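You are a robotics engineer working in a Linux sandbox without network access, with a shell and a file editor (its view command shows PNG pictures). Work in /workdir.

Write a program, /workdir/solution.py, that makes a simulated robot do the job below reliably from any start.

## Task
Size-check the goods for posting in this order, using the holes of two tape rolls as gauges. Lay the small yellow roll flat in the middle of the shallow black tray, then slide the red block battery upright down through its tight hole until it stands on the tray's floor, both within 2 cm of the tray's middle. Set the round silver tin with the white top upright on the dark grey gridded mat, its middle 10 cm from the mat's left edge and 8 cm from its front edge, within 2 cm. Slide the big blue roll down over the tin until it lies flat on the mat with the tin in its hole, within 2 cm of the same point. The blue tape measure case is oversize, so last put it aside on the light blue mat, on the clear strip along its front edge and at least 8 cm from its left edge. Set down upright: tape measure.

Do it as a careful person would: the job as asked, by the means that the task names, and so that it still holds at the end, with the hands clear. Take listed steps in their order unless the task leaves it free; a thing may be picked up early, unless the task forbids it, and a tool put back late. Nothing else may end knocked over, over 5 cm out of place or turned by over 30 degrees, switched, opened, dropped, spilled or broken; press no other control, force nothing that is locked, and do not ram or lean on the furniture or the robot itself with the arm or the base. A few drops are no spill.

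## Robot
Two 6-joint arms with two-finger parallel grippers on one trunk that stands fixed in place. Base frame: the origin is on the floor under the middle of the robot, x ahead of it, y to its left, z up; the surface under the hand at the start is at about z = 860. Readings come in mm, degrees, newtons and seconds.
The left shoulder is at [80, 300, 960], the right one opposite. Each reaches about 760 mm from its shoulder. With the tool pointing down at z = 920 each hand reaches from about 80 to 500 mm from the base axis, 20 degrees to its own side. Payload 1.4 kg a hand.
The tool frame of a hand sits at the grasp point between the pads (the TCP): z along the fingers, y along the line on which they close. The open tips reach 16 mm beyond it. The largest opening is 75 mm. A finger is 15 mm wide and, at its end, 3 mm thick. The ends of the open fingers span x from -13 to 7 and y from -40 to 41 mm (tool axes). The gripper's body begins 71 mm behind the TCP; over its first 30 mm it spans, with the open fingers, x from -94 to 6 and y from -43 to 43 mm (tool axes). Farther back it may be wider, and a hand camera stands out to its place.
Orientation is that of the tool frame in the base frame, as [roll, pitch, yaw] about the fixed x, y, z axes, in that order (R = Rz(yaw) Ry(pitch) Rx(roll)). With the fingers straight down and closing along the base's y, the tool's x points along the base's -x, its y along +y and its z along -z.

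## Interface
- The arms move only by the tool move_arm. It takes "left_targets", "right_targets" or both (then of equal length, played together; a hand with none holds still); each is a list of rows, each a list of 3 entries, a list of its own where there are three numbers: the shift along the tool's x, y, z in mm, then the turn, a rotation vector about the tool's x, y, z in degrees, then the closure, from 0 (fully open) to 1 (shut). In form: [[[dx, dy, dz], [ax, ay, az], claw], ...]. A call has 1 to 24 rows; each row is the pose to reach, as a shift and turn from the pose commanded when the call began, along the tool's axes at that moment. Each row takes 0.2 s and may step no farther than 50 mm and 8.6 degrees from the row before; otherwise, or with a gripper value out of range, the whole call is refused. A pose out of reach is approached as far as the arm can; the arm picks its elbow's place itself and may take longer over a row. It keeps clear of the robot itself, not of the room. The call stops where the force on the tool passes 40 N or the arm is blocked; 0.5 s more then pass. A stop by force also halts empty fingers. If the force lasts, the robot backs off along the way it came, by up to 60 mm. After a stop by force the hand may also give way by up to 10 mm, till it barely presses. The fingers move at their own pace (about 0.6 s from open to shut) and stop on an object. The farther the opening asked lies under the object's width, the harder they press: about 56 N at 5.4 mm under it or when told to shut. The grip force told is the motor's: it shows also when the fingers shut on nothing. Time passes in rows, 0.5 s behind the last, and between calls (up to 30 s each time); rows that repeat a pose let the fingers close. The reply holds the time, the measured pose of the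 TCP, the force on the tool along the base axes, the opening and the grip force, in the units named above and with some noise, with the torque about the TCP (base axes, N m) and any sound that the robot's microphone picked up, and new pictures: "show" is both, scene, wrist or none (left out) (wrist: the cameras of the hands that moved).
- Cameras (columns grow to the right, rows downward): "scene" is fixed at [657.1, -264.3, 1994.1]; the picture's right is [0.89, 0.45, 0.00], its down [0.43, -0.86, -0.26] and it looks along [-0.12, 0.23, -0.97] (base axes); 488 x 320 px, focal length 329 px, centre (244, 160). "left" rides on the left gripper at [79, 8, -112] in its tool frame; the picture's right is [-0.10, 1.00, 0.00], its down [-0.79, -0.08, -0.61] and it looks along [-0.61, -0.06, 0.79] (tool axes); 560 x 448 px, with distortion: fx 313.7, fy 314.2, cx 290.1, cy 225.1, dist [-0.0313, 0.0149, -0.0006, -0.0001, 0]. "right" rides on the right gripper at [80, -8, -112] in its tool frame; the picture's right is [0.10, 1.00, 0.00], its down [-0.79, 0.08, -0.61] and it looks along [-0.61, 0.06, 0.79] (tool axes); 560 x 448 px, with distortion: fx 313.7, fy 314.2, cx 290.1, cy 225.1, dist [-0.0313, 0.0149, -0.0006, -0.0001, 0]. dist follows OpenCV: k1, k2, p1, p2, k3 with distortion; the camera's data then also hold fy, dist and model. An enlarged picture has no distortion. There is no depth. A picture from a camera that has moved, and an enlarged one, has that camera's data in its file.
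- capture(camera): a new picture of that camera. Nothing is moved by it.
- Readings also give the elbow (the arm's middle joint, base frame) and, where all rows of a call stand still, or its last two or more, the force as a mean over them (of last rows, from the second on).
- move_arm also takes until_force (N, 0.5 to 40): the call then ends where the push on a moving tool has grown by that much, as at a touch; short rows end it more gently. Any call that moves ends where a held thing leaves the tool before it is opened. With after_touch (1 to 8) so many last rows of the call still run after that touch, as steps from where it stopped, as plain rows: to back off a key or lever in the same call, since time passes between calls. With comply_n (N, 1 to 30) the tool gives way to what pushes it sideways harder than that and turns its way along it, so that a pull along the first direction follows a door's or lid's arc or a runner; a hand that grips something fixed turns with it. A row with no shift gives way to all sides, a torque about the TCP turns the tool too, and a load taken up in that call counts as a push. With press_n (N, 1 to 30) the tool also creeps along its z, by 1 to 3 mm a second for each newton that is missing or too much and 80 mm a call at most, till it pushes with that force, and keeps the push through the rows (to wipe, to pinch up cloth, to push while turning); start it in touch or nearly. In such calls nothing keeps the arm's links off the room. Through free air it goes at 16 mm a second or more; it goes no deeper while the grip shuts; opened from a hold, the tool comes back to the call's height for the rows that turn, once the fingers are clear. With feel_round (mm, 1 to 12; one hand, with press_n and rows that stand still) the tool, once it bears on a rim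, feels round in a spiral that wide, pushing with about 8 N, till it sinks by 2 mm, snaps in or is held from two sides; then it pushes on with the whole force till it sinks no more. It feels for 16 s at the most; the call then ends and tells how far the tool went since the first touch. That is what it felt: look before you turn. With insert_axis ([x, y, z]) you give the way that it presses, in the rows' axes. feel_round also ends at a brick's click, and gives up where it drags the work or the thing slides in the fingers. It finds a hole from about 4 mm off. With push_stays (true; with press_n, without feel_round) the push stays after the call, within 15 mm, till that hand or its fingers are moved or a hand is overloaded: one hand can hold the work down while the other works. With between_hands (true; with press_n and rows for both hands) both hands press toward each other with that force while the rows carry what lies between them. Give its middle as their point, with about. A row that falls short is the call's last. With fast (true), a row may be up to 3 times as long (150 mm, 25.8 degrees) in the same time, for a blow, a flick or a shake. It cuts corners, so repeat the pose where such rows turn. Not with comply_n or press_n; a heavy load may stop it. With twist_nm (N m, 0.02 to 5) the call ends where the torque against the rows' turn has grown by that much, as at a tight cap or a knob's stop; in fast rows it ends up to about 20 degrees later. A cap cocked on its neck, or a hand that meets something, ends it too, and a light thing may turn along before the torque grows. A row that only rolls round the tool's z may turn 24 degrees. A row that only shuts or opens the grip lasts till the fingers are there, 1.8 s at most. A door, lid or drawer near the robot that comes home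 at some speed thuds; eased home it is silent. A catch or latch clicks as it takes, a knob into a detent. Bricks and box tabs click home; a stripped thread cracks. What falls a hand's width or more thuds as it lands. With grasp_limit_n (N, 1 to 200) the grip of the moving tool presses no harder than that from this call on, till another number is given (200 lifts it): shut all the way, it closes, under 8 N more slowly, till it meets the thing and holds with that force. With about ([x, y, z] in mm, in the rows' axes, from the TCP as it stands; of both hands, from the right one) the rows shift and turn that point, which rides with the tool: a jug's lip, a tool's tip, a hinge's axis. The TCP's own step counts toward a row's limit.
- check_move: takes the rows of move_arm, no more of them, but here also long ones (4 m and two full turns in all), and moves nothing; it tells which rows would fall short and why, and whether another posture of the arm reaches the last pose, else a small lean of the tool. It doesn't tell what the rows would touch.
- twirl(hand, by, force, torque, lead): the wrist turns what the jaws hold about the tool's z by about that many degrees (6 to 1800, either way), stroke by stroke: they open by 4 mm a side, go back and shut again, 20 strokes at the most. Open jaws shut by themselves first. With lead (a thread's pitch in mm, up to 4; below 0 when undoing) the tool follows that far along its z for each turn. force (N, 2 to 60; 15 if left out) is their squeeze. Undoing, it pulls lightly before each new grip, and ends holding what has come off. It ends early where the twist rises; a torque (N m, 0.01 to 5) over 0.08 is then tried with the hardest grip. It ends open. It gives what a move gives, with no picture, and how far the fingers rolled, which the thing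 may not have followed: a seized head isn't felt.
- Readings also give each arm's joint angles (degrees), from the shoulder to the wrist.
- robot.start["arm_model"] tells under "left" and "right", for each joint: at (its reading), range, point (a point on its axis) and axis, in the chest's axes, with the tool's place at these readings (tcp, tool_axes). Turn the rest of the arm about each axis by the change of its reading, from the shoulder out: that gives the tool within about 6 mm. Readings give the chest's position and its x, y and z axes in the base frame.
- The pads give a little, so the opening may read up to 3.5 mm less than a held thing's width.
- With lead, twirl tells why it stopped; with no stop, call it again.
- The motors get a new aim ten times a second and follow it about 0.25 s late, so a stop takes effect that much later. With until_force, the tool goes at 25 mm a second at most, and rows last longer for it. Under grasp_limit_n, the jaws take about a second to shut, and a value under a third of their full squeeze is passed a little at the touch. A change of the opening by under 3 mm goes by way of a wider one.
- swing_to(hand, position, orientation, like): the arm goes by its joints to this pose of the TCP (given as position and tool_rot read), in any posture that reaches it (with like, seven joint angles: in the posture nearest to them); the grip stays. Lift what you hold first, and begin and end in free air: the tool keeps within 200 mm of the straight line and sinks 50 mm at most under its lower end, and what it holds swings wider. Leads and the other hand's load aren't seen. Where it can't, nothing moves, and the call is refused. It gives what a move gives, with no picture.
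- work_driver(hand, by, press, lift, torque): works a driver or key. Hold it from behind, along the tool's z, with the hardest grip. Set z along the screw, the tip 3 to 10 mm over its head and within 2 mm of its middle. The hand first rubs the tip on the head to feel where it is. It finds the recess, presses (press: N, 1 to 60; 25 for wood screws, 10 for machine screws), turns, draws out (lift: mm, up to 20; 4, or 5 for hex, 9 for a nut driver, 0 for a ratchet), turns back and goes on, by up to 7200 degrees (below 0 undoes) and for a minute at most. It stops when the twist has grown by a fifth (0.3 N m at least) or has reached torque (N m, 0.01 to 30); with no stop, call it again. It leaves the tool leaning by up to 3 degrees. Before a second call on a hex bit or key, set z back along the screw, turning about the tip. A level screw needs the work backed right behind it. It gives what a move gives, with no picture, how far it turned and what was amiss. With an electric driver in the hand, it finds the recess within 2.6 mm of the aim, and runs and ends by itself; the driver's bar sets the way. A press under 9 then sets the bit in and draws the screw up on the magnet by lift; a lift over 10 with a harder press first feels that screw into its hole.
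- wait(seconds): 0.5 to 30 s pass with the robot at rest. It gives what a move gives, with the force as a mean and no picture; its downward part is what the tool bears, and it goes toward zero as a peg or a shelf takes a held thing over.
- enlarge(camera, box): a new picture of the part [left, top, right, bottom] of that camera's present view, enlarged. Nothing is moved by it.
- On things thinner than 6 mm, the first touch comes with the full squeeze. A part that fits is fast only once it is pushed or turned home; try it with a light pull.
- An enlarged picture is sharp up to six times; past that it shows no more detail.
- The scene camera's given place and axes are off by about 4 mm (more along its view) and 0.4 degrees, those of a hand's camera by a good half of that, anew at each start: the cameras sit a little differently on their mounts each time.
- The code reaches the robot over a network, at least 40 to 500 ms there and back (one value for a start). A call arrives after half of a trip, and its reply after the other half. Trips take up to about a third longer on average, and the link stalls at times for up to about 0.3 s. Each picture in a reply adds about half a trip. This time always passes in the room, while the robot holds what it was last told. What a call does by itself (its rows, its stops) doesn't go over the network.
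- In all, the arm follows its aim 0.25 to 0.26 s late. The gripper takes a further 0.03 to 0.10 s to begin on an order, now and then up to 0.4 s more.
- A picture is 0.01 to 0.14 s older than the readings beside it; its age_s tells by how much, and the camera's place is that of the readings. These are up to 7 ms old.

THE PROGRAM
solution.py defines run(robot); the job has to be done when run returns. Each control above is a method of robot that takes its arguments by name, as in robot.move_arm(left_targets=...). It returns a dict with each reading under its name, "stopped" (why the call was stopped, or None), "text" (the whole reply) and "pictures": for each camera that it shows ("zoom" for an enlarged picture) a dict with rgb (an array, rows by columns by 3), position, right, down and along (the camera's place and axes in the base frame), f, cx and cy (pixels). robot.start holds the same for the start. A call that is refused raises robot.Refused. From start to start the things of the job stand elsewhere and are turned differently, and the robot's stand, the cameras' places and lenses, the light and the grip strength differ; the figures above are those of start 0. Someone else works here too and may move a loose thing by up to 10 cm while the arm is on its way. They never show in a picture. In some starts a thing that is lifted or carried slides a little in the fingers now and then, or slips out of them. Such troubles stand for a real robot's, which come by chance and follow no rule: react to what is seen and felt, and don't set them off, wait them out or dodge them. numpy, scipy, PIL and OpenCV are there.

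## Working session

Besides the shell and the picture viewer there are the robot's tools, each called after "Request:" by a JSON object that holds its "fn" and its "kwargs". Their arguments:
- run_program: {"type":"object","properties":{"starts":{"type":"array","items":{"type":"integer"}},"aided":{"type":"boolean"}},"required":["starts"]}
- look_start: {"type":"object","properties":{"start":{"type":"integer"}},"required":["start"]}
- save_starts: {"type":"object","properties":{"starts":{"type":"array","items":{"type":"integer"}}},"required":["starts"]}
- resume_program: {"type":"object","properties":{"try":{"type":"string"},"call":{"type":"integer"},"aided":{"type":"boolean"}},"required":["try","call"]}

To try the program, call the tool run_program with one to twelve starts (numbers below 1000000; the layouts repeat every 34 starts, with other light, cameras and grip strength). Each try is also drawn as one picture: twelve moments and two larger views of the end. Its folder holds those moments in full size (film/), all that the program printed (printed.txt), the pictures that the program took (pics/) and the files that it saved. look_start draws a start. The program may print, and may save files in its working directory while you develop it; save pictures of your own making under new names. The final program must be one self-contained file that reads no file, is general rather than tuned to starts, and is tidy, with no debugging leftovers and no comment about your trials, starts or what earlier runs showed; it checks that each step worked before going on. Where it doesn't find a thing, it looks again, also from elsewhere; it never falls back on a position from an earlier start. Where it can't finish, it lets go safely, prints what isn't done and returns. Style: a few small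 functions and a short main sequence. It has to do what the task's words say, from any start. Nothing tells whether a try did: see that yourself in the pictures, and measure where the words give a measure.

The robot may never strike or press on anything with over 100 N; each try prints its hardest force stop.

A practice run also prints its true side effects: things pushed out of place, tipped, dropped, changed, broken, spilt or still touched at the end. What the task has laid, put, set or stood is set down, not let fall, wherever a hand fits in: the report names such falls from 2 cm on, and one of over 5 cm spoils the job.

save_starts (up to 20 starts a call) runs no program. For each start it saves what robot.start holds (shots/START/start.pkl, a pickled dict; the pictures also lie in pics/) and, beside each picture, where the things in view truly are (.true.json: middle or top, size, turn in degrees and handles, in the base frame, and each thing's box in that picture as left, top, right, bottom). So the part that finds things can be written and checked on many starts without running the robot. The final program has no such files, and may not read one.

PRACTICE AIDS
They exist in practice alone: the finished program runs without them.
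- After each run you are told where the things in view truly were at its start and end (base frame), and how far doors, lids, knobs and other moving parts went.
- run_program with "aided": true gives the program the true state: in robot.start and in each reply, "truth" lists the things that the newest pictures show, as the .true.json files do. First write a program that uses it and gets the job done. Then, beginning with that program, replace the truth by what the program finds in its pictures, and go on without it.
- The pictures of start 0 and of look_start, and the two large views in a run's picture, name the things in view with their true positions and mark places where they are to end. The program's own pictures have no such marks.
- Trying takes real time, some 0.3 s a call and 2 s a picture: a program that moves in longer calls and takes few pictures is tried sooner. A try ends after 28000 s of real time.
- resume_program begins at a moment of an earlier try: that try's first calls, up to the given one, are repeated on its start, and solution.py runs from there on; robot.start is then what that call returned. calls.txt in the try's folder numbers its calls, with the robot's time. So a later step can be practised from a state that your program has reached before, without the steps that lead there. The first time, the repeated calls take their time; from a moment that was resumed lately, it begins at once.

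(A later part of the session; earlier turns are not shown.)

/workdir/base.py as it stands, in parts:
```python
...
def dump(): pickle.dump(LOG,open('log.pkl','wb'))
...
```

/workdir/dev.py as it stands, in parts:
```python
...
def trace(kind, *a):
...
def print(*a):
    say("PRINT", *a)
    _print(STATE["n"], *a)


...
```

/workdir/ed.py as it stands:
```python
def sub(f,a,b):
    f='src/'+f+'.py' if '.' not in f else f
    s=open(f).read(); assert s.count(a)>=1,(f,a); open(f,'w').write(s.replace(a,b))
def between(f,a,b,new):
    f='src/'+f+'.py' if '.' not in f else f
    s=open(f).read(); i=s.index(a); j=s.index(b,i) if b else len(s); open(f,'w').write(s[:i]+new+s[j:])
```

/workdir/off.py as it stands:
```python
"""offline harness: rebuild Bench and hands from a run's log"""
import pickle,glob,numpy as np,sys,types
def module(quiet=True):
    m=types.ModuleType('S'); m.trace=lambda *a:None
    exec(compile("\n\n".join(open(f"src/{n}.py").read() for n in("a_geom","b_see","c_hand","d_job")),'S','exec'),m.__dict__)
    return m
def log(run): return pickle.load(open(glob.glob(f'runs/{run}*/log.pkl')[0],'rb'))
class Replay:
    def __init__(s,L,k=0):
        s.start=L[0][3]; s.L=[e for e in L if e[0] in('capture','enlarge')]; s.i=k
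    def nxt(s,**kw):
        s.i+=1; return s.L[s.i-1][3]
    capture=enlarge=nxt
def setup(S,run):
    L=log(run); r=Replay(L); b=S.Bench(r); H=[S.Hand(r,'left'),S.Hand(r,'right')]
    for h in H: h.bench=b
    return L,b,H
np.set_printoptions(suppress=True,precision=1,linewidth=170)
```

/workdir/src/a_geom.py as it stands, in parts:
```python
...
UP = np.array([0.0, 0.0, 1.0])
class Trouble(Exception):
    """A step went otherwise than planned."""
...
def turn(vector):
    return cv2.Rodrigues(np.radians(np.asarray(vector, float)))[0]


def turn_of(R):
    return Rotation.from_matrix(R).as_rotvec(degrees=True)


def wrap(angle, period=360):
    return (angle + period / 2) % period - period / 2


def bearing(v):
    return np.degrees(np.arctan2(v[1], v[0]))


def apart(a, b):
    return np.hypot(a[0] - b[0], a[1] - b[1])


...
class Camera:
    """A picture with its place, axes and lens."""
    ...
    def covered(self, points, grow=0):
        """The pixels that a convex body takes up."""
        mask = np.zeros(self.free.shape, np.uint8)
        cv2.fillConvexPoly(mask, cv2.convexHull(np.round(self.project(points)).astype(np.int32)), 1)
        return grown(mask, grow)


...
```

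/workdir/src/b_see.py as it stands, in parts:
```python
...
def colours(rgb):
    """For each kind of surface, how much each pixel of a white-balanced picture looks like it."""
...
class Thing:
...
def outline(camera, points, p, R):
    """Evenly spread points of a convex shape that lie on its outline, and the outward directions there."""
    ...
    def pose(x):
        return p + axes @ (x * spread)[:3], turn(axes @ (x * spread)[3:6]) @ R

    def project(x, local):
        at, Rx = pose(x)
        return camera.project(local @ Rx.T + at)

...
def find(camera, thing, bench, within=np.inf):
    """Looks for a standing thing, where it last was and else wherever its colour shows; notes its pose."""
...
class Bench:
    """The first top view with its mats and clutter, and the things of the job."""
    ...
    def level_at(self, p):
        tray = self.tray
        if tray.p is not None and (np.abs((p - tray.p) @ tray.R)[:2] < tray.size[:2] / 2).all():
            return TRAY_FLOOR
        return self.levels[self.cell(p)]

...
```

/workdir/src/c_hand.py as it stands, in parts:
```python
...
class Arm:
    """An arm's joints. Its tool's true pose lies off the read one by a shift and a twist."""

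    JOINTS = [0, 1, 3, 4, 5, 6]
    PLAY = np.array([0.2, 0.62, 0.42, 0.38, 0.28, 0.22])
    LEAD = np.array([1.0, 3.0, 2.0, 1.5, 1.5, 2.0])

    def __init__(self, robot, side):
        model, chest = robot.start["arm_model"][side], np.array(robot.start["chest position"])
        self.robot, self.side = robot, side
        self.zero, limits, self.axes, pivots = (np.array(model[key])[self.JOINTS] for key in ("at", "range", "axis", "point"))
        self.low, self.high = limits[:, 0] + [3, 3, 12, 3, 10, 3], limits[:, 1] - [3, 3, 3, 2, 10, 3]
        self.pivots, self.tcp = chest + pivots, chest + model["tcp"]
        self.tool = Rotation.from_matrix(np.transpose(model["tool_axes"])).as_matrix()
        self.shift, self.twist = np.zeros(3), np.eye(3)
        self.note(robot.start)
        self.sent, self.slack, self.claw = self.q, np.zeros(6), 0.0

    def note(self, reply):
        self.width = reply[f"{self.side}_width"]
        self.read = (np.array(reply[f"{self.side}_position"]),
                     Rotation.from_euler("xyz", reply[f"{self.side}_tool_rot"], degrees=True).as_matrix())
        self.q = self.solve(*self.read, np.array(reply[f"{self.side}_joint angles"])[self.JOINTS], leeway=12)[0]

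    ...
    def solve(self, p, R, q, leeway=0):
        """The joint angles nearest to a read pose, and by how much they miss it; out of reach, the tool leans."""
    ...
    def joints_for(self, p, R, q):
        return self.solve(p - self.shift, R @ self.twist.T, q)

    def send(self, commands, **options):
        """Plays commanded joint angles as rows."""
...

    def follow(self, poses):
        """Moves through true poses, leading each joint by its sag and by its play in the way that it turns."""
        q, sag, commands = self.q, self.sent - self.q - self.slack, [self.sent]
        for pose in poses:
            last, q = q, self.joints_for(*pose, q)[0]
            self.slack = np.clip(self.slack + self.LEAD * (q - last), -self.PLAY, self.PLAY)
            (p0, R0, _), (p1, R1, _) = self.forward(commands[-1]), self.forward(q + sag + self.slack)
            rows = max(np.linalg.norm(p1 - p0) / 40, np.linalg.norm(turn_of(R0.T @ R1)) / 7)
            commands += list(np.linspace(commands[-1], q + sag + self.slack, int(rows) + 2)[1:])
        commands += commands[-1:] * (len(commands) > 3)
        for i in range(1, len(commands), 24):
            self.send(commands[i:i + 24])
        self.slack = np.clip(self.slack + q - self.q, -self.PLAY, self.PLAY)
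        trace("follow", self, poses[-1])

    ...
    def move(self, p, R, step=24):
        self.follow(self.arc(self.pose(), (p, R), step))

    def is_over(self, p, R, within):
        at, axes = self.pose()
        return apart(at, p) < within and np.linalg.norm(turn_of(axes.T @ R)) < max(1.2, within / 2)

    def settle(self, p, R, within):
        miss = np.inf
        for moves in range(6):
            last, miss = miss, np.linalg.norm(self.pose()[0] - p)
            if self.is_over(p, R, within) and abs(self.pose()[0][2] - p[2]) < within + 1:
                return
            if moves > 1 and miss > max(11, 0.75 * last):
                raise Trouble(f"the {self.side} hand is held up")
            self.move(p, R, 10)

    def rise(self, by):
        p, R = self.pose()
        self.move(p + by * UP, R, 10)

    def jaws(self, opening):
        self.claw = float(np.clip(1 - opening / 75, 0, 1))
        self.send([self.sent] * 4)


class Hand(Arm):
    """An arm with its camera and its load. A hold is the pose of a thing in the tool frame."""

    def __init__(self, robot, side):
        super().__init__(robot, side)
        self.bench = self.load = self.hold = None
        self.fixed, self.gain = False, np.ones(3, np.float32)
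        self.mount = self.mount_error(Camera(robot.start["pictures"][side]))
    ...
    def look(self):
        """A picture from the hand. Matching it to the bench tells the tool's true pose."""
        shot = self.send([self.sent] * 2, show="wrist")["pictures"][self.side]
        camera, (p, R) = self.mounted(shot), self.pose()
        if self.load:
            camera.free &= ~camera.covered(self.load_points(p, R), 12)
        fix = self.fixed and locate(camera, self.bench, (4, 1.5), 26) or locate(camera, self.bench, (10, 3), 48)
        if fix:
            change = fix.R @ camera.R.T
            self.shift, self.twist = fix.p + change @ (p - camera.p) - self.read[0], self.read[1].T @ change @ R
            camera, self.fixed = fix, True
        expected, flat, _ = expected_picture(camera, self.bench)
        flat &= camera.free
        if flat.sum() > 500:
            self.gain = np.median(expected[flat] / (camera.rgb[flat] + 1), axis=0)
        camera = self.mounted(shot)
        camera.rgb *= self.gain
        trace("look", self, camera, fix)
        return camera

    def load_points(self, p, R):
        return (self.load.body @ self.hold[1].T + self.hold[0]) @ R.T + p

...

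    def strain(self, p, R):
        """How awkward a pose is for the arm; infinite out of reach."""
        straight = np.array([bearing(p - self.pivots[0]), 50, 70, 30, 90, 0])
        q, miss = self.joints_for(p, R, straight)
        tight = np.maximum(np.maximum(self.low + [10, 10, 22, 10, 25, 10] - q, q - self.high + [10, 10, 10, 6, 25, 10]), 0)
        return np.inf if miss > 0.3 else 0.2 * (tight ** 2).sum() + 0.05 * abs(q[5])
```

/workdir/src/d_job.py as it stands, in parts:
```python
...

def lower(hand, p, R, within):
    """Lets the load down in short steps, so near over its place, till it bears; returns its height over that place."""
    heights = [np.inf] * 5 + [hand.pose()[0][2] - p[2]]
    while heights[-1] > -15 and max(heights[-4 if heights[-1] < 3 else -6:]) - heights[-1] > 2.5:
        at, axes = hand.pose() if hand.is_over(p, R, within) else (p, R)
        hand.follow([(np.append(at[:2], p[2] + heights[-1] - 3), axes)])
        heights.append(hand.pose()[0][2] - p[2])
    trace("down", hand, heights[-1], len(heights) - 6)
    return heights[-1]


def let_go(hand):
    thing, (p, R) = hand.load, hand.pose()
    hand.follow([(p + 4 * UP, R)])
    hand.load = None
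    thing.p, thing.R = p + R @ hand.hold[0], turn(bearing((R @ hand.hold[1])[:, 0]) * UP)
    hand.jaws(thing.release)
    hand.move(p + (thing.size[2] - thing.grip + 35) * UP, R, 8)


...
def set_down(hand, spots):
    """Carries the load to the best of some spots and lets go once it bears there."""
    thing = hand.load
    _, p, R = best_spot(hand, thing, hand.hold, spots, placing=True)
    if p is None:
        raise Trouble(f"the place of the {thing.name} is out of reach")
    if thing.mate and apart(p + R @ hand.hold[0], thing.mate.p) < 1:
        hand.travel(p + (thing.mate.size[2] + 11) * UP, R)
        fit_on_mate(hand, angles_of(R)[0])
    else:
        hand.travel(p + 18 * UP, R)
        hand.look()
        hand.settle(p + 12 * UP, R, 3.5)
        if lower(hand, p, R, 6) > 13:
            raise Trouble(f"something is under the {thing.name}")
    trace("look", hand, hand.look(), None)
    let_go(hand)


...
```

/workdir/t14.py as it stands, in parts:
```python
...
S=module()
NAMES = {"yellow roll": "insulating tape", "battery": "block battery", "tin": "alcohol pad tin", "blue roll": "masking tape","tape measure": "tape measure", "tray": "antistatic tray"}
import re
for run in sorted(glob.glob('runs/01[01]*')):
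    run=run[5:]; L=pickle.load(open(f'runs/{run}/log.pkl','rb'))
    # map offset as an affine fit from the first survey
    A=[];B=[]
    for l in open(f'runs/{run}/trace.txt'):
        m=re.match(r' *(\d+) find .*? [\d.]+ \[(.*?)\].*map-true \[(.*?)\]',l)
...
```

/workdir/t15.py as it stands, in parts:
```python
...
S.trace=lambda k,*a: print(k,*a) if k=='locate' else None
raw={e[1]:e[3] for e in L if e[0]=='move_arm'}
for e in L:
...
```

```bash
cd /workdir && cp -r src src_v2 && cat > e1.py <<'E'
from ed import *
sub('c_hand','np.array([0.2, 0.62, 0.42, 0.38, 0.28, 0.22])','np.array([0.2, 0.66, 0.45, 0.38, 0.28, 0.22])')
sub('c_hand','[3, 3, 12, 3, 10, 3]','[3, 3, 22, 3, 10, 3]')
sub('c_hand','''    def follow(self, poses):''','''    def sag(self):
        return np.clip(self.sent - self.q - self.slack, -4, 4)

    def follow(self, poses):''')
sub('c_hand','q, sag, commands = self.q, self.sent - self.q - self.slack, [self.sent]','q, sag, commands = self.q, self.sag(), [self.sent]')
between('c_hand','    def settle(','    def rise(','''    def settle(self, p, R, within):
        """Corrects the pose till it is so near to the wanted one."""
        stuck = 0
        for _ in range(6):
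            before = self.pose()[0]
            if self.is_over(p, R, within) and abs(before[2] - p[2]) < within + 1:
                return
            self.move(p, R, 10)
            miss, went = (np.linalg.norm(self.pose()[0] - at) for at in (p, before))
            stuck = stuck + 1 if miss > max(8, 3 * went) else 0
            if stuck == 2:
                raise Trouble(f"the {self.side} hand is held up")

    def lower(self, p, R, within):
        """Goes down in short steps, so near over a pose, till the load bears; returns the height over that pose."""
        sag, heights = self.sag(), [1e3] * 5 + [self.pose()[0][2] - p[2]]
        while heights[-1] > -15 and len(heights) < 50 and np.ptp(heights[-4 if heights[-1] < 3 else -6:]) > 2.5:
            at, axes = self.pose() if self.is_over(p, R, within) else (p, R)
            self.follow([(np.append(at[:2], p[2] + heights[-1] - 3), axes)])
            heights.append(self.pose()[0][2] - p[2])
        self.slack = np.zeros(6)
        self.send(np.linspace(self.sent, self.q + sag, 4)[1:])
        trace("down", self, heights[-1], len(heights) - 6)
        return heights[-1]

''')
sub('c_hand','''            self.shift, self.twist = fix.p + change @ (p - camera.p) - self.read[0], self.read[1].T @ change @ R
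''','''            self.shift = fix.p + change @ (p - camera.p) - self.read[0]
            self.twist = turn(turn_of(self.read[1].T @ change @ R))
''')
between('c_hand','    def strain(',None,'''    def strain(self, p, R):
        """How awkward a pose is for the arm; infinite out of reach."""
        straight = np.array([bearing(p - self.pivots[0]), 50, 70, 30, 90, 0])
        q, miss = self.joints_for(p, R, straight)
        tight = np.maximum(np.maximum(self.low + [10, 10, 36, 10, 25, 10] - q, q - self.high + [10, 10, 10, 6, 25, 10]), 0)
        return np.inf if miss > 12 else tight ** 2 @ [0.2, 0.2, 0.1, 0.2, 0.2, 0.2] + 0.05 * abs(q[5]) + 30 * miss
''')
between('d_job','def lower(','def let_go(','')
sub('d_job','    hand.follow([(p + 4 * UP, R)])\n','')
sub('d_job','lower(hand, ','hand.lower(')
E
python3 e1.py; grep -c "NOFIX" runs/01[01]*/trace.txt; grep -B3 "NOFIX" runs/01[01]_start{0,1,2,4,5,8,9,22}/trace.txt 2>/dev/null| cut -c1-170
```

```text
runs/010_start0/trace.txt:5
runs/010_start1/trace.txt:5
runs/010_start2/trace.txt:7
runs/010_start4/trace.txt:4
runs/011_start14/trace.txt:23
runs/011_start22/trace.txt:7
runs/011_start4/trace.txt:5
runs/011_start5/trace.txt:5
runs/011_start8/trace.txt:5
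runs/011_start9/trace.txt:4
runs/010_start0/trace.txt-  33   locate 121 / 144 [-0.5  0.2  0.6  0.  -0.1  0. ]
runs/010_start0/trace.txt-  33 look right fix shift [ 0.8  8.2 -3.3] twist [ 1.2  0.2 -3. ]
runs/010_start0/trace.txt-  33   load foot [528.8  -1.2 867.2] map-true [-2.2  7.8  0.2] tilt 0
runs/010_start0/trace.txt:  33 look right NOFIX shift [ 0.8  8.2 -3.3] twist [ 1.2  0.2 -3. ]
--
runs/010_start0/trace.txt-  75   locate 98 / 124 [-0.2 -0.5  0.   0.2 -0.2 -0.1]
runs/010_start0/trace.txt-  75 look right fix shift [-0.1  9.6 -3. ] twist [ 1.1  0.1 -3.2]
runs/010_start0/trace.txt-  75   load foot [531.5  -0.5 863.1] map-true [-1.5  7.5 -0.9] tilt 1
runs/010_start0/trace.txt:  75 look right NOFIX shift [-0.1  9.6 -3. ] twist [ 1.1  0.1 -3.2]
--
runs/010_start0/trace.txt- 115   locate 306 / 379 [ 0.7 -2.7  0.  -0.  -0.1 -0.3]
runs/010_start0/trace.txt- 115 look left fix shift [-6.   7.8  4.9] twist [ 0.9 -1.8  1.5]
runs/010_start0/trace.txt- 115   load foot [700.9 268.7 862.1] map-true [-3.1  8.7  0.1] tilt 0
runs/010_start0/trace.txt: 115 look left NOFIX shift [-6.   7.8  4.9] twist [ 0.9 -1.8  1.5]
--
runs/010_start0/trace.txt- 161   locate 180 / 253 [ 0.3  1.5  0.4 -0.1 -0.2 -0.1]
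runs/010_start0/trace.txt- 161 look left fix shift [-6.2 10.1  6.1] twist [ 0.9 -2.   1.6]
runs/010_start0/trace.txt- 161   load foot [703.9 271.5 862.5] map-true [-1.1  7.5  0.5] tilt 1
runs/010_start0/trace.txt: 161 look left NOFIX shift [-6.2 10.1  6.1] twist [ 0.9 -2.   1.6]
--
runs/010_start0/trace.txt- 204   locate 169 / 184 [-0.3  2.9  0.1  0.1  0.   0.4]
runs/010_start0/trace.txt- 204 look right fix shift [ 1.2 13.6 -3.1] twist [ 0.4  0.9 -2.6]
runs/010_start0/trace.txt- 204   load foot [ 681.5 -118.6  864.4] map-true [-0.5  7.4  0.4] tilt 0
runs/010_start0/trace.txt: 204 look right NOFIX shift [ 1.2 13.6 -3.1] twist [ 0.4  0.9 -2.6]
--
runs/010_start1/trace.txt-  34   locate 133 / 161 [-0.1 -0.3  0.3 -0.1 -0.1  0. ]
runs/010_start1/trace.txt-  34 look right fix shift [ 6.2 -8.1 -3.3] twist [-0.4  0.8 -1.5]
runs/010_start1/trace.txt-  34   load foot [485.9 -13.5 863.9] map-true [ 3.9 -3.5 -0.1] tilt 1
runs/010_start1/trace.txt:  34 look right NOFIX shift [ 6.2 -8.1 -3.3] twist [-0.4  0.8 -1.5]
--
runs/010_start1/trace.txt-  77   locate 169 / 186 [-0.6  0.4  0.7 -0.1 -0.1  0. ]
runs/010_start1/trace.txt-  77 look right fix shift [ 5.9 -6.5 -3.8] twist [-0.5  0.9 -1.3]
runs/010_start1/trace.txt-  77   load foot [484.1 -12.4 862.4] map-true [ 5.1 -2.4 -1.6] tilt 0
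runs/010_start1/trace.txt:  77 look right NOFIX shift [ 5.9 -6.5 -3.8] twist [-0.5  0.9 -1.3]
--
runs/010_start1/trace.txt- 116   locate 377 / 393 [ 0.3 -0.4  1.  -0.  -0.  -0.1]
runs/010_start1/trace.txt- 116 look left fix shift [ 1.1 -4.9  1.2] twist [ 1.4 -1.  -1.3]
runs/010_start1/trace.txt- 116   load foot [664.2 251.5 862. ] map-true [-0.8 -6.5 -0. ] tilt 0
runs/010_start1/trace.txt: 116 look left NOFIX shift [ 1.1 -4.9  1.2] twist [ 1.4 -1.  -1.3]
--
runs/010_start1/trace.txt- 164   locate 172 / 192 [-0.  -1.3  0.9  0.1 -0.3 -0.2]
runs/010_start1/trace.txt- 164 look left fix shift [ 1.  -5.8  2. ] twist [ 1.3 -1.1 -1.2]
runs/010_start1/trace.txt- 164   load foot [667.8 245.5 860.6] map-true [ 3.8 -6.5 -1.4] tilt 1
runs/010_start1/trace.txt: 164 look left NOFIX shift [ 1.  -5.8  2. ] twist [ 1.3 -1.1 -1.2]
--
runs/010_start1/trace.txt- 199   locate 290 / 306 [-0.2 -0.3  1.1  0.1 -0.1  0. ]
runs/010_start1/trace.txt- 199 look right fix shift [ 3.5 -3.7 -2.4] twist [-0.9  0.3 -0.6]
runs/010_start1/trace.txt- 199   load foot [ 634.6 -129.5  863.9] map-true [ 0.6 -5.5 -0.1] tilt 1
runs/010_start1/trace.txt: 199 look right NOFIX shift [ 3.5 -3.7 -2.4] twist [-0.9  0.3 -0.6]
--
runs/010_start2/trace.txt-  38   locate 118 / 153 [-0.3  1.6  0.5 -0.  -0.1  0.1]
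runs/010_start2/trace.txt-  38 look right fix shift [-5.   9.1  1.5] twist [ 0.4 -2.1  0.9]
runs/010_start2/trace.txt-  38   load foot [528.1  -3.2 864.6] map-true [-3.9  3.8  0.6] tilt 1
runs/010_start2/trace.txt:  38 look right NOFIX shift [-5.   9.1  1.5] twist [ 0.4 -2.1  0.9]
--
runs/010_start2/trace.txt-  83   locate 125 / 150 [ 0.3 -0.3  0.6  0.1 -0.2 -0.2]
runs/010_start2/trace.txt-  83 look right fix shift [-5.5  9.1  2.1] twist [ 1.  -1.9  0.7]
runs/010_start2/trace.txt-  83   load foot [531.2  -2.6 864.2] map-true [-2.8  4.4  0.2] tilt 1
runs/010_start2/trace.txt:  83 look right NOFIX shift [-5.5  9.1  2.1] twist [ 1.  -1.9  0.7]
--
runs/010_start2/trace.txt- 118   locate 356 / 407 [-0.2 -0.8  0.2 -0.  -0.1 -0.2]
runs/010_start2/trace.txt- 118 look left fix shift [-3.5  5.1  0.8] twist [ 1.3 -0.1  0.6]
runs/010_start2/trace.txt- 118   load foot [697.2 263.7 862.1] map-true [-4.8  3.7  0.1] tilt 1
runs/010_start2/trace.txt: 118 look left NOFIX shift [-3.5  5.1  0.8] twist [ 1.3 -0.1  0.6]
--
runs/010_start2/trace.txt- 189   locate 284 / 303 [-0.5  0.4  0.6 -0.2 -0.1 -0.1]
runs/010_start2/trace.txt- 189 look left fix shift [-3.1  5.7  0.3] twist [1.6 0.2 0.4]
runs/010_start2/trace.txt- 189   load foot [700.7 264.6 863. ] map-true [-2.3  1.6  1. ] tilt 1
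runs/010_start2/trace.txt: 189 look left NOFIX shift [-3.1  5.7  0.3] twist [1.6 0.2 0.4]
--
runs/010_start2/trace.txt- 235   locate 185 / 199 [ 0.1 -0.7  0.7  0.  -0.  -0.3]
runs/010_start2/trace.txt- 235 look right fix shift [-7.2  4.6  7.4] twist [ 0.3 -1.9  1.3]
runs/010_start2/trace.txt- 235   load foot [ 523.1 -349.5  864.6] map-true [-5.9  5.5  4.6] tilt 1
runs/010_start2/trace.txt: 235 look right NOFIX shift [-7.2  4.6  7.4] twist [ 0.3 -1.9  1.3]
--
runs/010_start2/trace.txt- 271   locate 187 / 202 [ 0.1  0.7  1.2 -0.  -0.   0. ]
runs/010_start2/trace.txt- 271 look right fix shift [-7.2  5.4  7.6] twist [ 0.3 -1.8  1.3]
runs/010_start2/trace.txt- 271   load foot [ 527.6 -346.6  861. ] map-true [-4.4  5.4  1. ] tilt 1
runs/010_start2/trace.txt: 271 look right NOFIX shift [-7.2  5.4  7.6] twist [ 0.3 -1.8  1.3]
--
runs/010_start2/trace.txt- 307   locate 175 / 205 [ 0.6  0.   0.6  0.1 -0.1  0.2]
runs/010_start2/trace.txt- 307 look right fix shift [-7.5  5.5  4.4] twist [ 1.3 -0.7 -0.1]
runs/010_start2/trace.txt- 307   load foot [ 680.1 -122.6  867.5] map-true [-3.9  3.4  3.5] tilt 1
runs/010_start2/trace.txt: 307 look right NOFIX shift [-7.5  5.5  4.4] twist [ 1.3 -0.7 -0.1]
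--
runs/010_start4/trace.txt-  34   locate 176 / 200 [-0.3  0.1  0.3  0.  -0.2  0.1]
runs/010_start4/trace.txt-  34 look right fix shift [ 0.9 -4.2  1.8] twist [-2.7 -0.7  1.8]
runs/010_start4/trace.txt-  34   load foot [484.8 -59.  864.2] map-true [ 4.8 -1.   0.2] tilt 0
runs/010_start4/trace.txt:  34 look right NOFIX shift [ 0.9 -4.2  1.8] twist [-2.7 -0.7  1.8]
--
runs/010_start4/trace.txt-  77   locate 400 / 452 [ 0.4 -1.8  0.9 -0.  -0.1 -0.2]
runs/010_start4/trace.txt-  77 look left fix shift [ 2.9 -0.   5.3] twist [ 1.4 -2.6 -0.7]
runs/010_start4/trace.txt-  77   load foot [656.4 210.2 862.1] map-true [ 3.4 -0.8  0.1] tilt 0
runs/010_start4/trace.txt:  77 look left NOFIX shift [ 2.9 -0.   5.3] twist [ 1.4 -2.6 -0.7]
--
runs/010_start4/trace.txt- 137   locate 224 / 257 [ 0.6 -0.3  0.9  0.1 -0.   0.1]
runs/010_start4/trace.txt- 137 look left fix shift [ 2.7 -1.4  5.9] twist [ 1.5 -2.4 -0.8]
runs/010_start4/trace.txt- 137   load foot [658.9 207.4 861.5] map-true [ 6.9 -0.6 -0.5] tilt 1
runs/010_start4/trace.txt: 137 look left NOFIX shift [ 2.7 -1.4  5.9] twist [ 1.5 -2.4 -0.8]
--
runs/010_start4/trace.txt- 174   locate 185 / 187 [-0.   1.1 -0.3  0.3 -0.2 -0.2]
runs/010_start4/trace.txt- 174 look right fix shift [  0.7 -11.    7.4] twist [-0.1 -2.8  0.9]
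runs/010_start4/trace.txt- 174   load foot [ 635.3 -171.8  864.5] map-true [ 4.3 -0.8  0.5] tilt 1
runs/010_start4/trace.txt: 174 look right NOFIX shift [  0.7 -11.    7.4] twist [-0.1 -2.8  0.9]
--
runs/011_start4/trace.txt-  32   locate 127 / 158 [-0.1  0.2  0.3 -0.1  0.   0. ]
runs/011_start4/trace.txt-  32 look right fix shift [ 0.9 -3.6  1. ] twist [-2.9  0.3  1.8]
runs/011_start4/trace.txt-  32   load foot [485.9 -59.  864.4] map-true [ 4.9 -1.   0.4] tilt 1
runs/011_start4/trace.txt:  32 look right NOFIX shift [ 0.9 -3.6  1. ] twist [-2.9  0.3  1.8]
--
runs/011_start4/trace.txt-  74   locate 182 / 201 [-0.2 -0.1  0.4  0.1 -0.2  0. ]
runs/011_start4/trace.txt-  74 look right fix shift [ 1.  -4.2  1.7] twist [-2.7 -0.7  1.7]
runs/011_start4/trace.txt-  74   load foot [485.6 -57.3 863.6] map-true [ 5.6  0.7 -0.4] tilt 1
runs/011_start4/trace.txt:  74 look right NOFIX shift [ 1.  -4.2  1.7] twist [-2.7 -0.7  1.7]
--
runs/011_start4/trace.txt- 116   locate 403 / 432 [ 0.5 -0.7  0.8  0.  -0.  -0.1]
runs/011_start4/trace.txt- 116 look left fix shift [2.8 1.3 4.8] twist [ 1.3 -2.6 -0.7]
runs/011_start4/trace.txt- 116   load foot [657.7 210.1 861.9] map-true [ 3.7 -0.9 -0.1] tilt 0
runs/011_start4/trace.txt: 116 look left NOFIX shift [2.8 1.3 4.8] twist [ 1.3 -2.6 -0.7]
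--
runs/011_start4/trace.txt- 164   locate 214 / 245 [ 0.  -1.9  1.   0.  -0.  -0.3]
runs/011_start4/trace.txt- 164 look left fix shift [ 2.7 -1.6  5.8] twist [ 1.6 -2.3 -0.7]
runs/011_start4/trace.txt- 164   load foot [660.1 203.6 861.7] map-true [ 7.1 -0.4  0.7] tilt 1
runs/011_start4/trace.txt: 164 look left NOFIX shift [ 2.7 -1.6  5.8] twist [ 1.6 -2.3 -0.7]
--
runs/011_start4/trace.txt- 202   locate 176 / 185 [ 0.5  0.3 -1.3  0.3 -0.  -0.1]
runs/011_start4/trace.txt- 202 look right fix shift [  0.8 -11.    6.2] twist [-0.2 -2.8  0.9]
runs/011_start4/trace.txt- 202   load foot [ 634.9 -172.3  864.7] map-true [ 3.9 -1.3  0.7] tilt 0
runs/011_start4/trace.txt: 202 look right NOFIX shift [  0.8 -11.    6.2] twist [-0.2 -2.8  0.9]
--
runs/011_start5/trace.txt-  39   locate 141 / 184 [-0.5  1.1  0.8 -0.1 -0.1  0. ]
runs/011_start5/trace.txt-  39 look right fix shift [-8.4  8.3  2.5] twist [ 0.1 -2.4  2.6]
runs/011_start5/trace.txt-  39   load foot [475.6  -4.8 864.3] map-true [-4.4  3.2  0.3] tilt 1
runs/011_start5/trace.txt:  39 look right NOFIX shift [-8.4  8.3  2.5] twist [ 0.1 -2.4  2.6]
--
runs/011_start5/trace.txt-  86   locate 144 / 163 [ 0.5 -0.8  0.2  0.1 -0.1 -0.1]
runs/011_start5/trace.txt-  86 look right fix shift [-8.8  7.2  3.5] twist [ 0.8 -2.3  2.3]
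runs/011_start5/trace.txt-  86   load foot [478.2  -5.2 865.1] map-true [-3.8  2.8  1.1] tilt 2
runs/011_start5/trace.txt:  86 look right NOFIX shift [-8.8  7.2  3.5] twist [ 0.8 -2.3  2.3]
--
runs/011_start5/trace.txt- 195   locate 359 / 398 [-0.5 -1.9  0.1  0.  -0.  -0.3]
runs/011_start5/trace.txt- 195 look left fix shift [-1.6  2.1  0.8] twist [-0.5 -0.9 -2.1]
runs/011_start5/trace.txt- 195   load foot [643.  265.5 860.4] map-true [-6.   4.5 -1.6] tilt 1
runs/011_start5/trace.txt: 195 look left NOFIX shift [-1.6  2.1  0.8] twist [-0.5 -0.9 -2.1]
--
runs/011_start5/trace.txt- 243   locate 143 / 164 [-0.8 -0.6  0.6 -0.  -0.1 -0.1]
runs/011_start5/trace.txt- 243 look left fix shift [-2.5  2.3  0.6] twist [-0.6 -0.7 -2. ]
runs/011_start5/trace.txt- 243   load foot [647.5 260.4 860.7] map-true [-2.5  4.4 -1.3] tilt 0
runs/011_start5/trace.txt: 243 look left NOFIX shift [-2.5  2.3  0.6] twist [-0.6 -0.7 -2. ]
--
runs/011_start5/trace.txt- 351   locate 171 / 187 [ 0.9  0.4  0.1  0.  -0.1  0.3]
runs/011_start5/trace.txt- 351 look right fix shift [-9.4 -0.6  3.5] twist [ 1.6 -0.4  0.5]
runs/011_start5/trace.txt- 351   load foot [ 630.2 -122.   864.4] map-true [-2.8  2.   0.4] tilt 2
runs/011_start5/trace.txt: 351 look right NOFIX shift [-9.4 -0.6  3.5] twist [ 1.6 -0.4  0.5]
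--
runs/011_start8/trace.txt-  35   locate 148 / 170 [ 0.1 -0.7  0.9  0.1 -0.1 -0.1]
runs/011_start8/trace.txt-  35 look right fix shift [-10.3  -5.5   0.3] twist [ 0.5 -0.4  0.5]
runs/011_start8/trace.txt-  35   load foot [472.6 -63.6 864.3] map-true [-9.4 -4.6  0.3] tilt 0
runs/011_start8/trace.txt:  35 look right NOFIX shift [-10.3  -5.5   0.3] twist [ 0.5 -0.4  0.5]
--
runs/011_start8/trace.txt-  79   locate 131 / 143 [-0.2  0.2  0.7  0.   0.   0.1]
runs/011_start8/trace.txt-  79 look right fix shift [-11.8  -3.   -0.4] twist [ 0.4 -0.3  0.2]
runs/011_start8/trace.txt-  79   load foot [473.5 -61.7 862.4] map-true [-8.5 -2.7 -1.6] tilt 1
runs/011_start8/trace.txt:  79 look right NOFIX shift [-11.8  -3.   -0.4] twist [ 0.4 -0.3  0.2]
--
runs/011_start8/trace.txt- 117   locate 406 / 440 [-0.5  0.2  1.1  0.  -0.  -0. ]
runs/011_start8/trace.txt- 117 look left fix shift [-11.6  -4.7 -11. ] twist [-1.3  3.9  1.6]
runs/011_start8/trace.txt- 117   load foot [636.6 204.8 861.9] map-true [-15.4  -6.2  -0.1] tilt 0
runs/011_start8/trace.txt: 117 look left NOFIX shift [-11.6  -4.7 -11. ] twist [-1.3  3.9  1.6]
--
runs/011_start8/trace.txt- 226   locate 282 / 308 [ 0.4  0.2  0.1 -0.2  0.1 -0. ]
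runs/011_start8/trace.txt- 226 look left fix shift [-13.6  -9.3 -13.1] twist [-0.7  4.1  1.6]
runs/011_start8/trace.txt- 226   load foot [641.6 207.8 860.8] map-true [-10.4  -8.2  -1.2] tilt 1
runs/011_start8/trace.txt: 226 look left NOFIX shift [-13.6  -9.3 -13.1] twist [-0.7  4.1  1.6]
--
runs/011_start8/trace.txt- 263   locate 156 / 159 [-0.1 -0.6  0.9  0.2 -0.  -0. ]
runs/011_start8/trace.txt- 263 look right fix shift [-12.6  -5.5  -0.2] twist [0.3 0.2 0.4]
runs/011_start8/trace.txt- 263   load foot [ 622.7 -172.3  870.2] map-true [-9.3  0.7  7.2] tilt 4
runs/011_start8/trace.txt: 263 look right NOFIX shift [-12.6  -5.5  -0.2] twist [0.3 0.2 0.4]
--
runs/011_start9/trace.txt-  37   locate 103 / 138 [-0.8  0.4  0.6 -0.1 -0.1 -0.1]
runs/011_start9/trace.txt-  37 look right fix shift [  0.5 -14.6  -2.3] twist [-0.3 -0.  -1. ]
runs/011_start9/trace.txt-  37   load foot [532.1  30.  864.5] map-true [  2.1 -12.    0.5] tilt 2
runs/011_start9/trace.txt:  37 look right NOFIX shift [  0.5 -14.6  -2.3] twist [-0.3 -0.  -1. ]
--
runs/011_start9/trace.txt-  76   locate 93 / 116 [-1.2  0.9  0.  -0.  -0.1 -0. ]
runs/011_start9/trace.txt-  76 look right fix shift [  0.1 -14.   -2.2] twist [-0.4 -0.1 -1.1]
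runs/011_start9/trace.txt-  76   load foot [532.3  31.4 863.3] map-true [  3.3 -10.6  -0.7] tilt 1
runs/011_start9/trace.txt:  76 look right NOFIX shift [  0.1 -14.   -2.2] twist [-0.4 -0.1 -1.1]
--
runs/011_start9/trace.txt- 111   locate 308 / 380 [-0.  -0.6  0.9  0.  -0.1  0.1]
runs/011_start9/trace.txt- 111 look left fix shift [ -1.5 -13.4   3.5] twist [ 0.5 -1.3  0.3]
runs/011_start9/trace.txt- 111   load foot [704.7 294.9 862.1] map-true [ -3.3 -16.1   0.1] tilt 0
runs/011_start9/trace.txt: 111 look left NOFIX shift [ -1.5 -13.4   3.5] twist [ 0.5 -1.3  0.3]
--
runs/011_start9/trace.txt- 152   locate 216 / 263 [-0.6  1.1  0.3  0.1 -0.   0.2]
runs/011_start9/trace.txt- 152 look left fix shift [ -1.7 -14.6   2.1] twist [ 0.9 -1.   0.2]
runs/011_start9/trace.txt- 152   load foot [708.  299.8 861.7] map-true [  2.  -16.2  -1.3] tilt 0
runs/011_start9/trace.txt: 152 look left NOFIX shift [ -1.7 -14.6   2.1] twist [ 0.9 -1.   0.2]
--
runs/011_start22/trace.txt-  37   locate 122 / 157 [-1.   1.4 -0.2 -0.  -0.1  0.2]
runs/011_start22/trace.txt-  37 look right fix shift [-1.1  1.1  1.7] twist [ 2.1 -1.6  2.2]
runs/011_start22/trace.txt-  37   load foot [482.4 -61.  863.9] map-true [ 1.4 -2.  -0.1] tilt 0
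runs/011_start22/trace.txt:  37 look right NOFIX shift [-1.1  1.1  1.7] twist [ 2.1 -1.6  2.2]
--
runs/011_start22/trace.txt-  84   locate 143 / 167 [-0.4 -0.2  0.6  0.2  0.   0.1]
runs/011_start22/trace.txt-  84 look right fix shift [-1.5  0.2  1.5] twist [ 2.4 -0.9  2.2]
runs/011_start22/trace.txt-  84   load foot [483.2 -60.  863.5] map-true [ 2.2 -2.  -0.5] tilt 1
runs/011_start22/trace.txt:  84 look right NOFIX shift [-1.5  0.2  1.5] twist [ 2.4 -0.9  2.2]
--
runs/011_start22/trace.txt- 119   locate 410 / 439 [-0.1 -0.6  0.7  0.   0.   0.1]
runs/011_start22/trace.txt- 119 look left fix shift [ 4.2 -1.5 -9.1] twist [-2.7  2.6  2.2]
runs/011_start22/trace.txt- 119   load foot [651.7 210.1 862.2] map-true [-1.3 -0.9  0.2] tilt 0
runs/011_start22/trace.txt: 119 look left NOFIX shift [ 4.2 -1.5 -9.1] twist [-2.7  2.6  2.2]
--
runs/011_start22/trace.txt- 165   locate 193 / 214 [ 0.5 -0.1 -0.1 -0.1 -0.1  0.1]
runs/011_start22/trace.txt- 165 look left fix shift [ 6.4  0.2 -8.7] twist [-2.6  2.7  2.1]
runs/011_start22/trace.txt- 165   load foot [469.1 128.2 860.2] map-true [ 2.1 -2.8  0.2] tilt 1
runs/011_start22/trace.txt: 165 look left NOFIX shift [ 6.4  0.2 -8.7] twist [-2.6  2.7  2.1]
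--
runs/011_start22/trace.txt- 213   locate 184 / 205 [ 0.4 -0.3  0.9 -0.1 -0.1 -0.1]
runs/011_start22/trace.txt- 213 look left fix shift [ 5.7 -0.3 -8.4] twist [-2.6  2.7  2.2]
runs/011_start22/trace.txt- 213   load foot [468.2 126.9 860.2] map-true [ 2.2 -3.1  0.2] tilt 1
runs/011_start22/trace.txt: 213 look left NOFIX shift [ 5.7 -0.3 -8.4] twist [-2.6  2.7  2.2]
--
runs/011_start22/trace.txt- 259   locate 281 / 301 [1.8 0.9 0.6 0.  0.1 0.1]
runs/011_start22/trace.txt- 259 look left fix shift [ 1.9 -0.8 -9.5] twist [-2.8  2.2  2.5]
runs/011_start22/trace.txt- 259   load foot [649.5 216.4 862.5] map-true [ 1.5 -1.6  0.5] tilt 1
runs/011_start22/trace.txt: 259 look left NOFIX shift [ 1.9 -0.8 -9.5] twist [-2.8  2.2  2.5]
--
runs/011_start22/trace.txt- 292   locate 258 / 277 [ 0.2  2.2 -1.1  0.   0.1  0.3]
runs/011_start22/trace.txt- 292 look right fix shift [-1.3  0.1 -3.4] twist [1.3 1.3 2.4]
runs/011_start22/trace.txt- 292   load foot [ 638.7 -176.8  864.7] map-true [ 1.7 -4.8  0.7] tilt 2
runs/011_start22/trace.txt: 292 look right NOFIX shift [-1.3  0.1 -3.4] twist [1.3 1.3 2.4]
```

```bash
cd /workdir && python3 - <<'E'
from ed import *
sub('d_job','    trace("look", hand, hand.look(), None)\n','')
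E
cat > cache.py <<'E'
# caches wrist looks that were followed by a find: camera + expected poses of all things (truth + map offset)
from off import *
import re,os
S=module()
NAMES = {"yellow roll": "insulating tape", "battery": "block battery", "tin": "alcohol pad tin", "blue roll": "masking tape","tape measure": "tape measure", "tray": "antistatic tray"}
os.makedirs('cache',exist_ok=True)
for run in sys.argv[1:]:
    run=run.replace('runs/','')
    L=pickle.load(open(f'runs/{run}/log.pkl','rb')); r=Replay(L); b=S.Bench(r); H={s:S.Hand(r,s) for s in('left','right')}
    raw={e[1]:e[3] for e in L if e[0]=='move_arm'}; looks={e[1]:e[2] for e in L if e[0]=='look'}
    T0={t['name']:t for t in L[0][3]['truth']}
    for e in L:
        if e[0] in('capture',): T0.update({t['name']:t for t in e[3].get('truth',[])}); break
    ok=[t for t in b.things if t.seen and NAMES[t.name] in T0 and S.apart(t.p,T0[NAMES[t.name]]['centre'])<25]
    A=np.array([[*t.p[:2],1] for t in ok]); B=np.array([t.p[:2]-T0[NAMES[t.name]]['centre'][:2] for t in ok]); c=A.mean(0)*[1,1,0]
    M=np.linalg.solve((A-c).T@(A-c)+np.diag([5e3,5e3,0]),(A-c).T@B)
    out=[];nl={'left':0,'right':0};seen=set()
    for l in open(f'runs/{run}/trace.txt'):
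        m=re.match(r' *(\d+) find (.*?) (\d\.\d\d) ',l)
        if not m or int(m[1]) not in looks: continue
        n=int(m[1]); d=looks[n]
        if abs(np.linalg.det(d['pose'][1])-1)>1e-3 or (m[2],d['load'])in seen and d['load']: continue
        seen.add((m[2],d['load']))
        h=H[d['side']]; h.bench=b; h.note(raw[n]); h.shift=d['pose'][0]-h.read[0]; h.twist=S.turn(S.turn_of(h.read[1].T@d['pose'][1])); h.fixed=True
        h.load=next((t for t in b.things if t.name==d['load']),None); h.hold=d['hold']; h.send=lambda *a,**k: raw[n]
        cam=h.look()
        if h.load: cam.free&=~cam.covered(h.load_points(*h.pose()),4)
        poses={}
        for t in b.things:
            u=d['truth'].get(NAMES[t.name])
            if u:
                f=np.array([*u['centre'][:2],0.]); f[:2]+=(np.array([*f[:2],1])-c)@M; f[2]=b.level_at(f); poses[t.name]=(f,S.turn(u['yaw']*S.UP))
        out.append(dict(run=run,n=n,name=m[2],load=d['load'],fix=d['fix'],rgb=cam.rgb.astype(np.float16),cam={k:v for k,v in cam.__dict__.items() if k!='rgb'},poses=poses))
    pickle.dump(out,open(f'cache/{run}.pkl','wb')); print(run,len(out),[(o['n'],o['name']) for o in out if not o['fix']])
E
python3 cache.py runs/010* runs/011* 2>&1 | tail -12
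```

```text
Traceback (most recent call last):
  File "/workdir/cache.py", line 14, in <module>
    ok=[t for t in b.things if t.seen and NAMES[t.name] in T0 and S.apart(t.p,T0[NAMES[t.name]]['centre'])<25]
                                                                              ~~~~~~~~~~~~~~~~~^^^^^^^^^^
KeyError: 'centre'
```

```bash
cd /workdir && sed -i "s/T0={t\['name'\]:t for t in L\[0\]\[3\]\['truth'\]}/T0={t['name']:t for t in L[0][3]['truth'] if 'centre' in t}/; s/for t in e\[3\].get('truth',\[\])})/for t in e[3].get('truth',[]) if 'centre' in t})/" cache.py && python3 cache.py runs/010* runs/011* 2>&1 | tail -12
cat > ev.py <<'E'
from off import *
import cv2,types
S=module(); L,b,H=setup(S,'011_start9'); del L
class B:
    things=b.things
    def level_at(s,p): return s.z
    def depth(s,p): return 0
res=[];V=[]
want=sys.argv[1:] 
for f in sorted(glob.glob('cache/*.pkl')):
    for o in pickle.load(open(f,'rb')):
        if want and o['name'].split()[0] not in want: continue
        cam=S.Camera.__new__(S.Camera); cam.__dict__.update(o['cam']); cam.rgb=o['rgb'].astype(np.float32)
        for t in b.things: t.p,t.R=o['poses'].get(t.name,(None,None))
        th=next(t for t in b.things if t.name==o['name']); p0,R0=th.p,th.R; bb=B(); bb.z=p0[2]
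        got=[]; S.trace=lambda k,*a: got.append(a)
        if hasattr(S,'hide_behind'): S.hide_behind(cam,th,[t for t in b.things if t.name!=o['load']])
        S.find(cam,th,bb,130); _,sc,p,R=got[-1][:4]
        d=S.apart(p,p0); a=0 if th.is_round else S.wrap(S.bearing(R[:,0])-S.bearing(R0[:,0]),180)
        res.append((o['name']+('+' if o['load'] else ''),sc,d,a,o['run'][4:],o['n']))
        if sc<0.68 or d>3.5:
            im=np.clip(cam.rgb,0,255).astype(np.uint8)[:,:,::-1].copy(); m=np.dstack([(S.colours(cam.rgb)[th.colour]*255).astype(np.uint8)]*3)
            m[~cam.free]=m[~cam.free]//2+np.uint8([60,0,60])
            U=cam.project(S.outline(cam,th.face,p,R)[0]@R.T+p)
            for u in U[::2]: cv2.circle(m,tuple(np.clip(u,-999,999).astype(int).tolist()),1,(0,255,0),-1)
            c=np.clip(cam.project(th.face@R0.T+p0).mean(0),[110,90],[450,358]).astype(int)
            v=np.hstack([x[c[1]-90:c[1]+90,c[0]-110:c[0]+110] for x in(im,m)]); cv2.putText(v,'%s %d %.2f %.1f'%(o['run'][4:],o['n'],sc,d),(3,172),0,0.5,(255,255,255),1); V.append(v)
for nm in sorted({r[0] for r in res}):
    print(nm,' '.join('%.2f/%.1f'%r[1:3]+('/%d°'%r[3] if abs(r[3])>4 else '') for r in res if r[0]==nm))
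V=V[:21]
if V: V+=[V[0]*0]*(-len(V)%3); cv2.imwrite('v/a.png',np.vstack([np.hstack(V[i:i+3]) for i in range(0,len(V),3)]))
E
python3 ev.py
```

```text
010_start0 6 []
010_start1 6 []
010_start2 8 []
010_start4 4 []
011_start14 9 []
011_start22 8 []
011_start4 6 []
011_start5 11 []
011_start8 7 []
011_start9 5 []
battery 0.78/0.9 0.78/0.5 0.71/0.2 0.61/9.3 0.85/0.9 0.65/1.0 0.87/1.4 0.79/0.9 0.82/1.6
blue roll 0.92/0.5 0.70/1.5 0.95/0.3 1.00/0.2 0.91/0.2 1.00/0.5 1.00/0.4 1.00/0.8 1.00/0.2 0.98/0.2 0.99/0.3 0.58/1.7 0.87/1.4
tape measure 0.73/1.5 0.61/3.9/-5° 0.62/2.3/-4° 0.59/2.9/5° 0.59/2.6/4° 0.62/1.3 0.63/2.5/4° 0.62/1.5 0.65/1.8 0.58/3.4/5° 0.60/2.6
tin 0.89/3.0 0.99/2.7 0.90/2.3 0.95/3.3 0.95/2.7 0.97/2.4 0.95/3.2 0.94/1.0 0.93/2.4 0.46/2.0 0.51/3.5 0.51/3.7 0.99/3.3 0.99/3.0
tray 0.50/3.5 0.00/0.0
yellow roll 0.92/0.3 1.00/0.5 1.00/0.5 0.99/0.4 0.30/0.6 0.30/0.8 0.70/0.8 0.96/0.7 0.99/0.5 1.00/1.1 0.99/0.5 0.98/0.7
yellow roll+ 0.86/0.5 0.91/0.5 0.90/0.3 0.70/1.3 0.97/0.4 1.00/0.4 0.97/0.8 0.99/0.4 0.86/1.7
```

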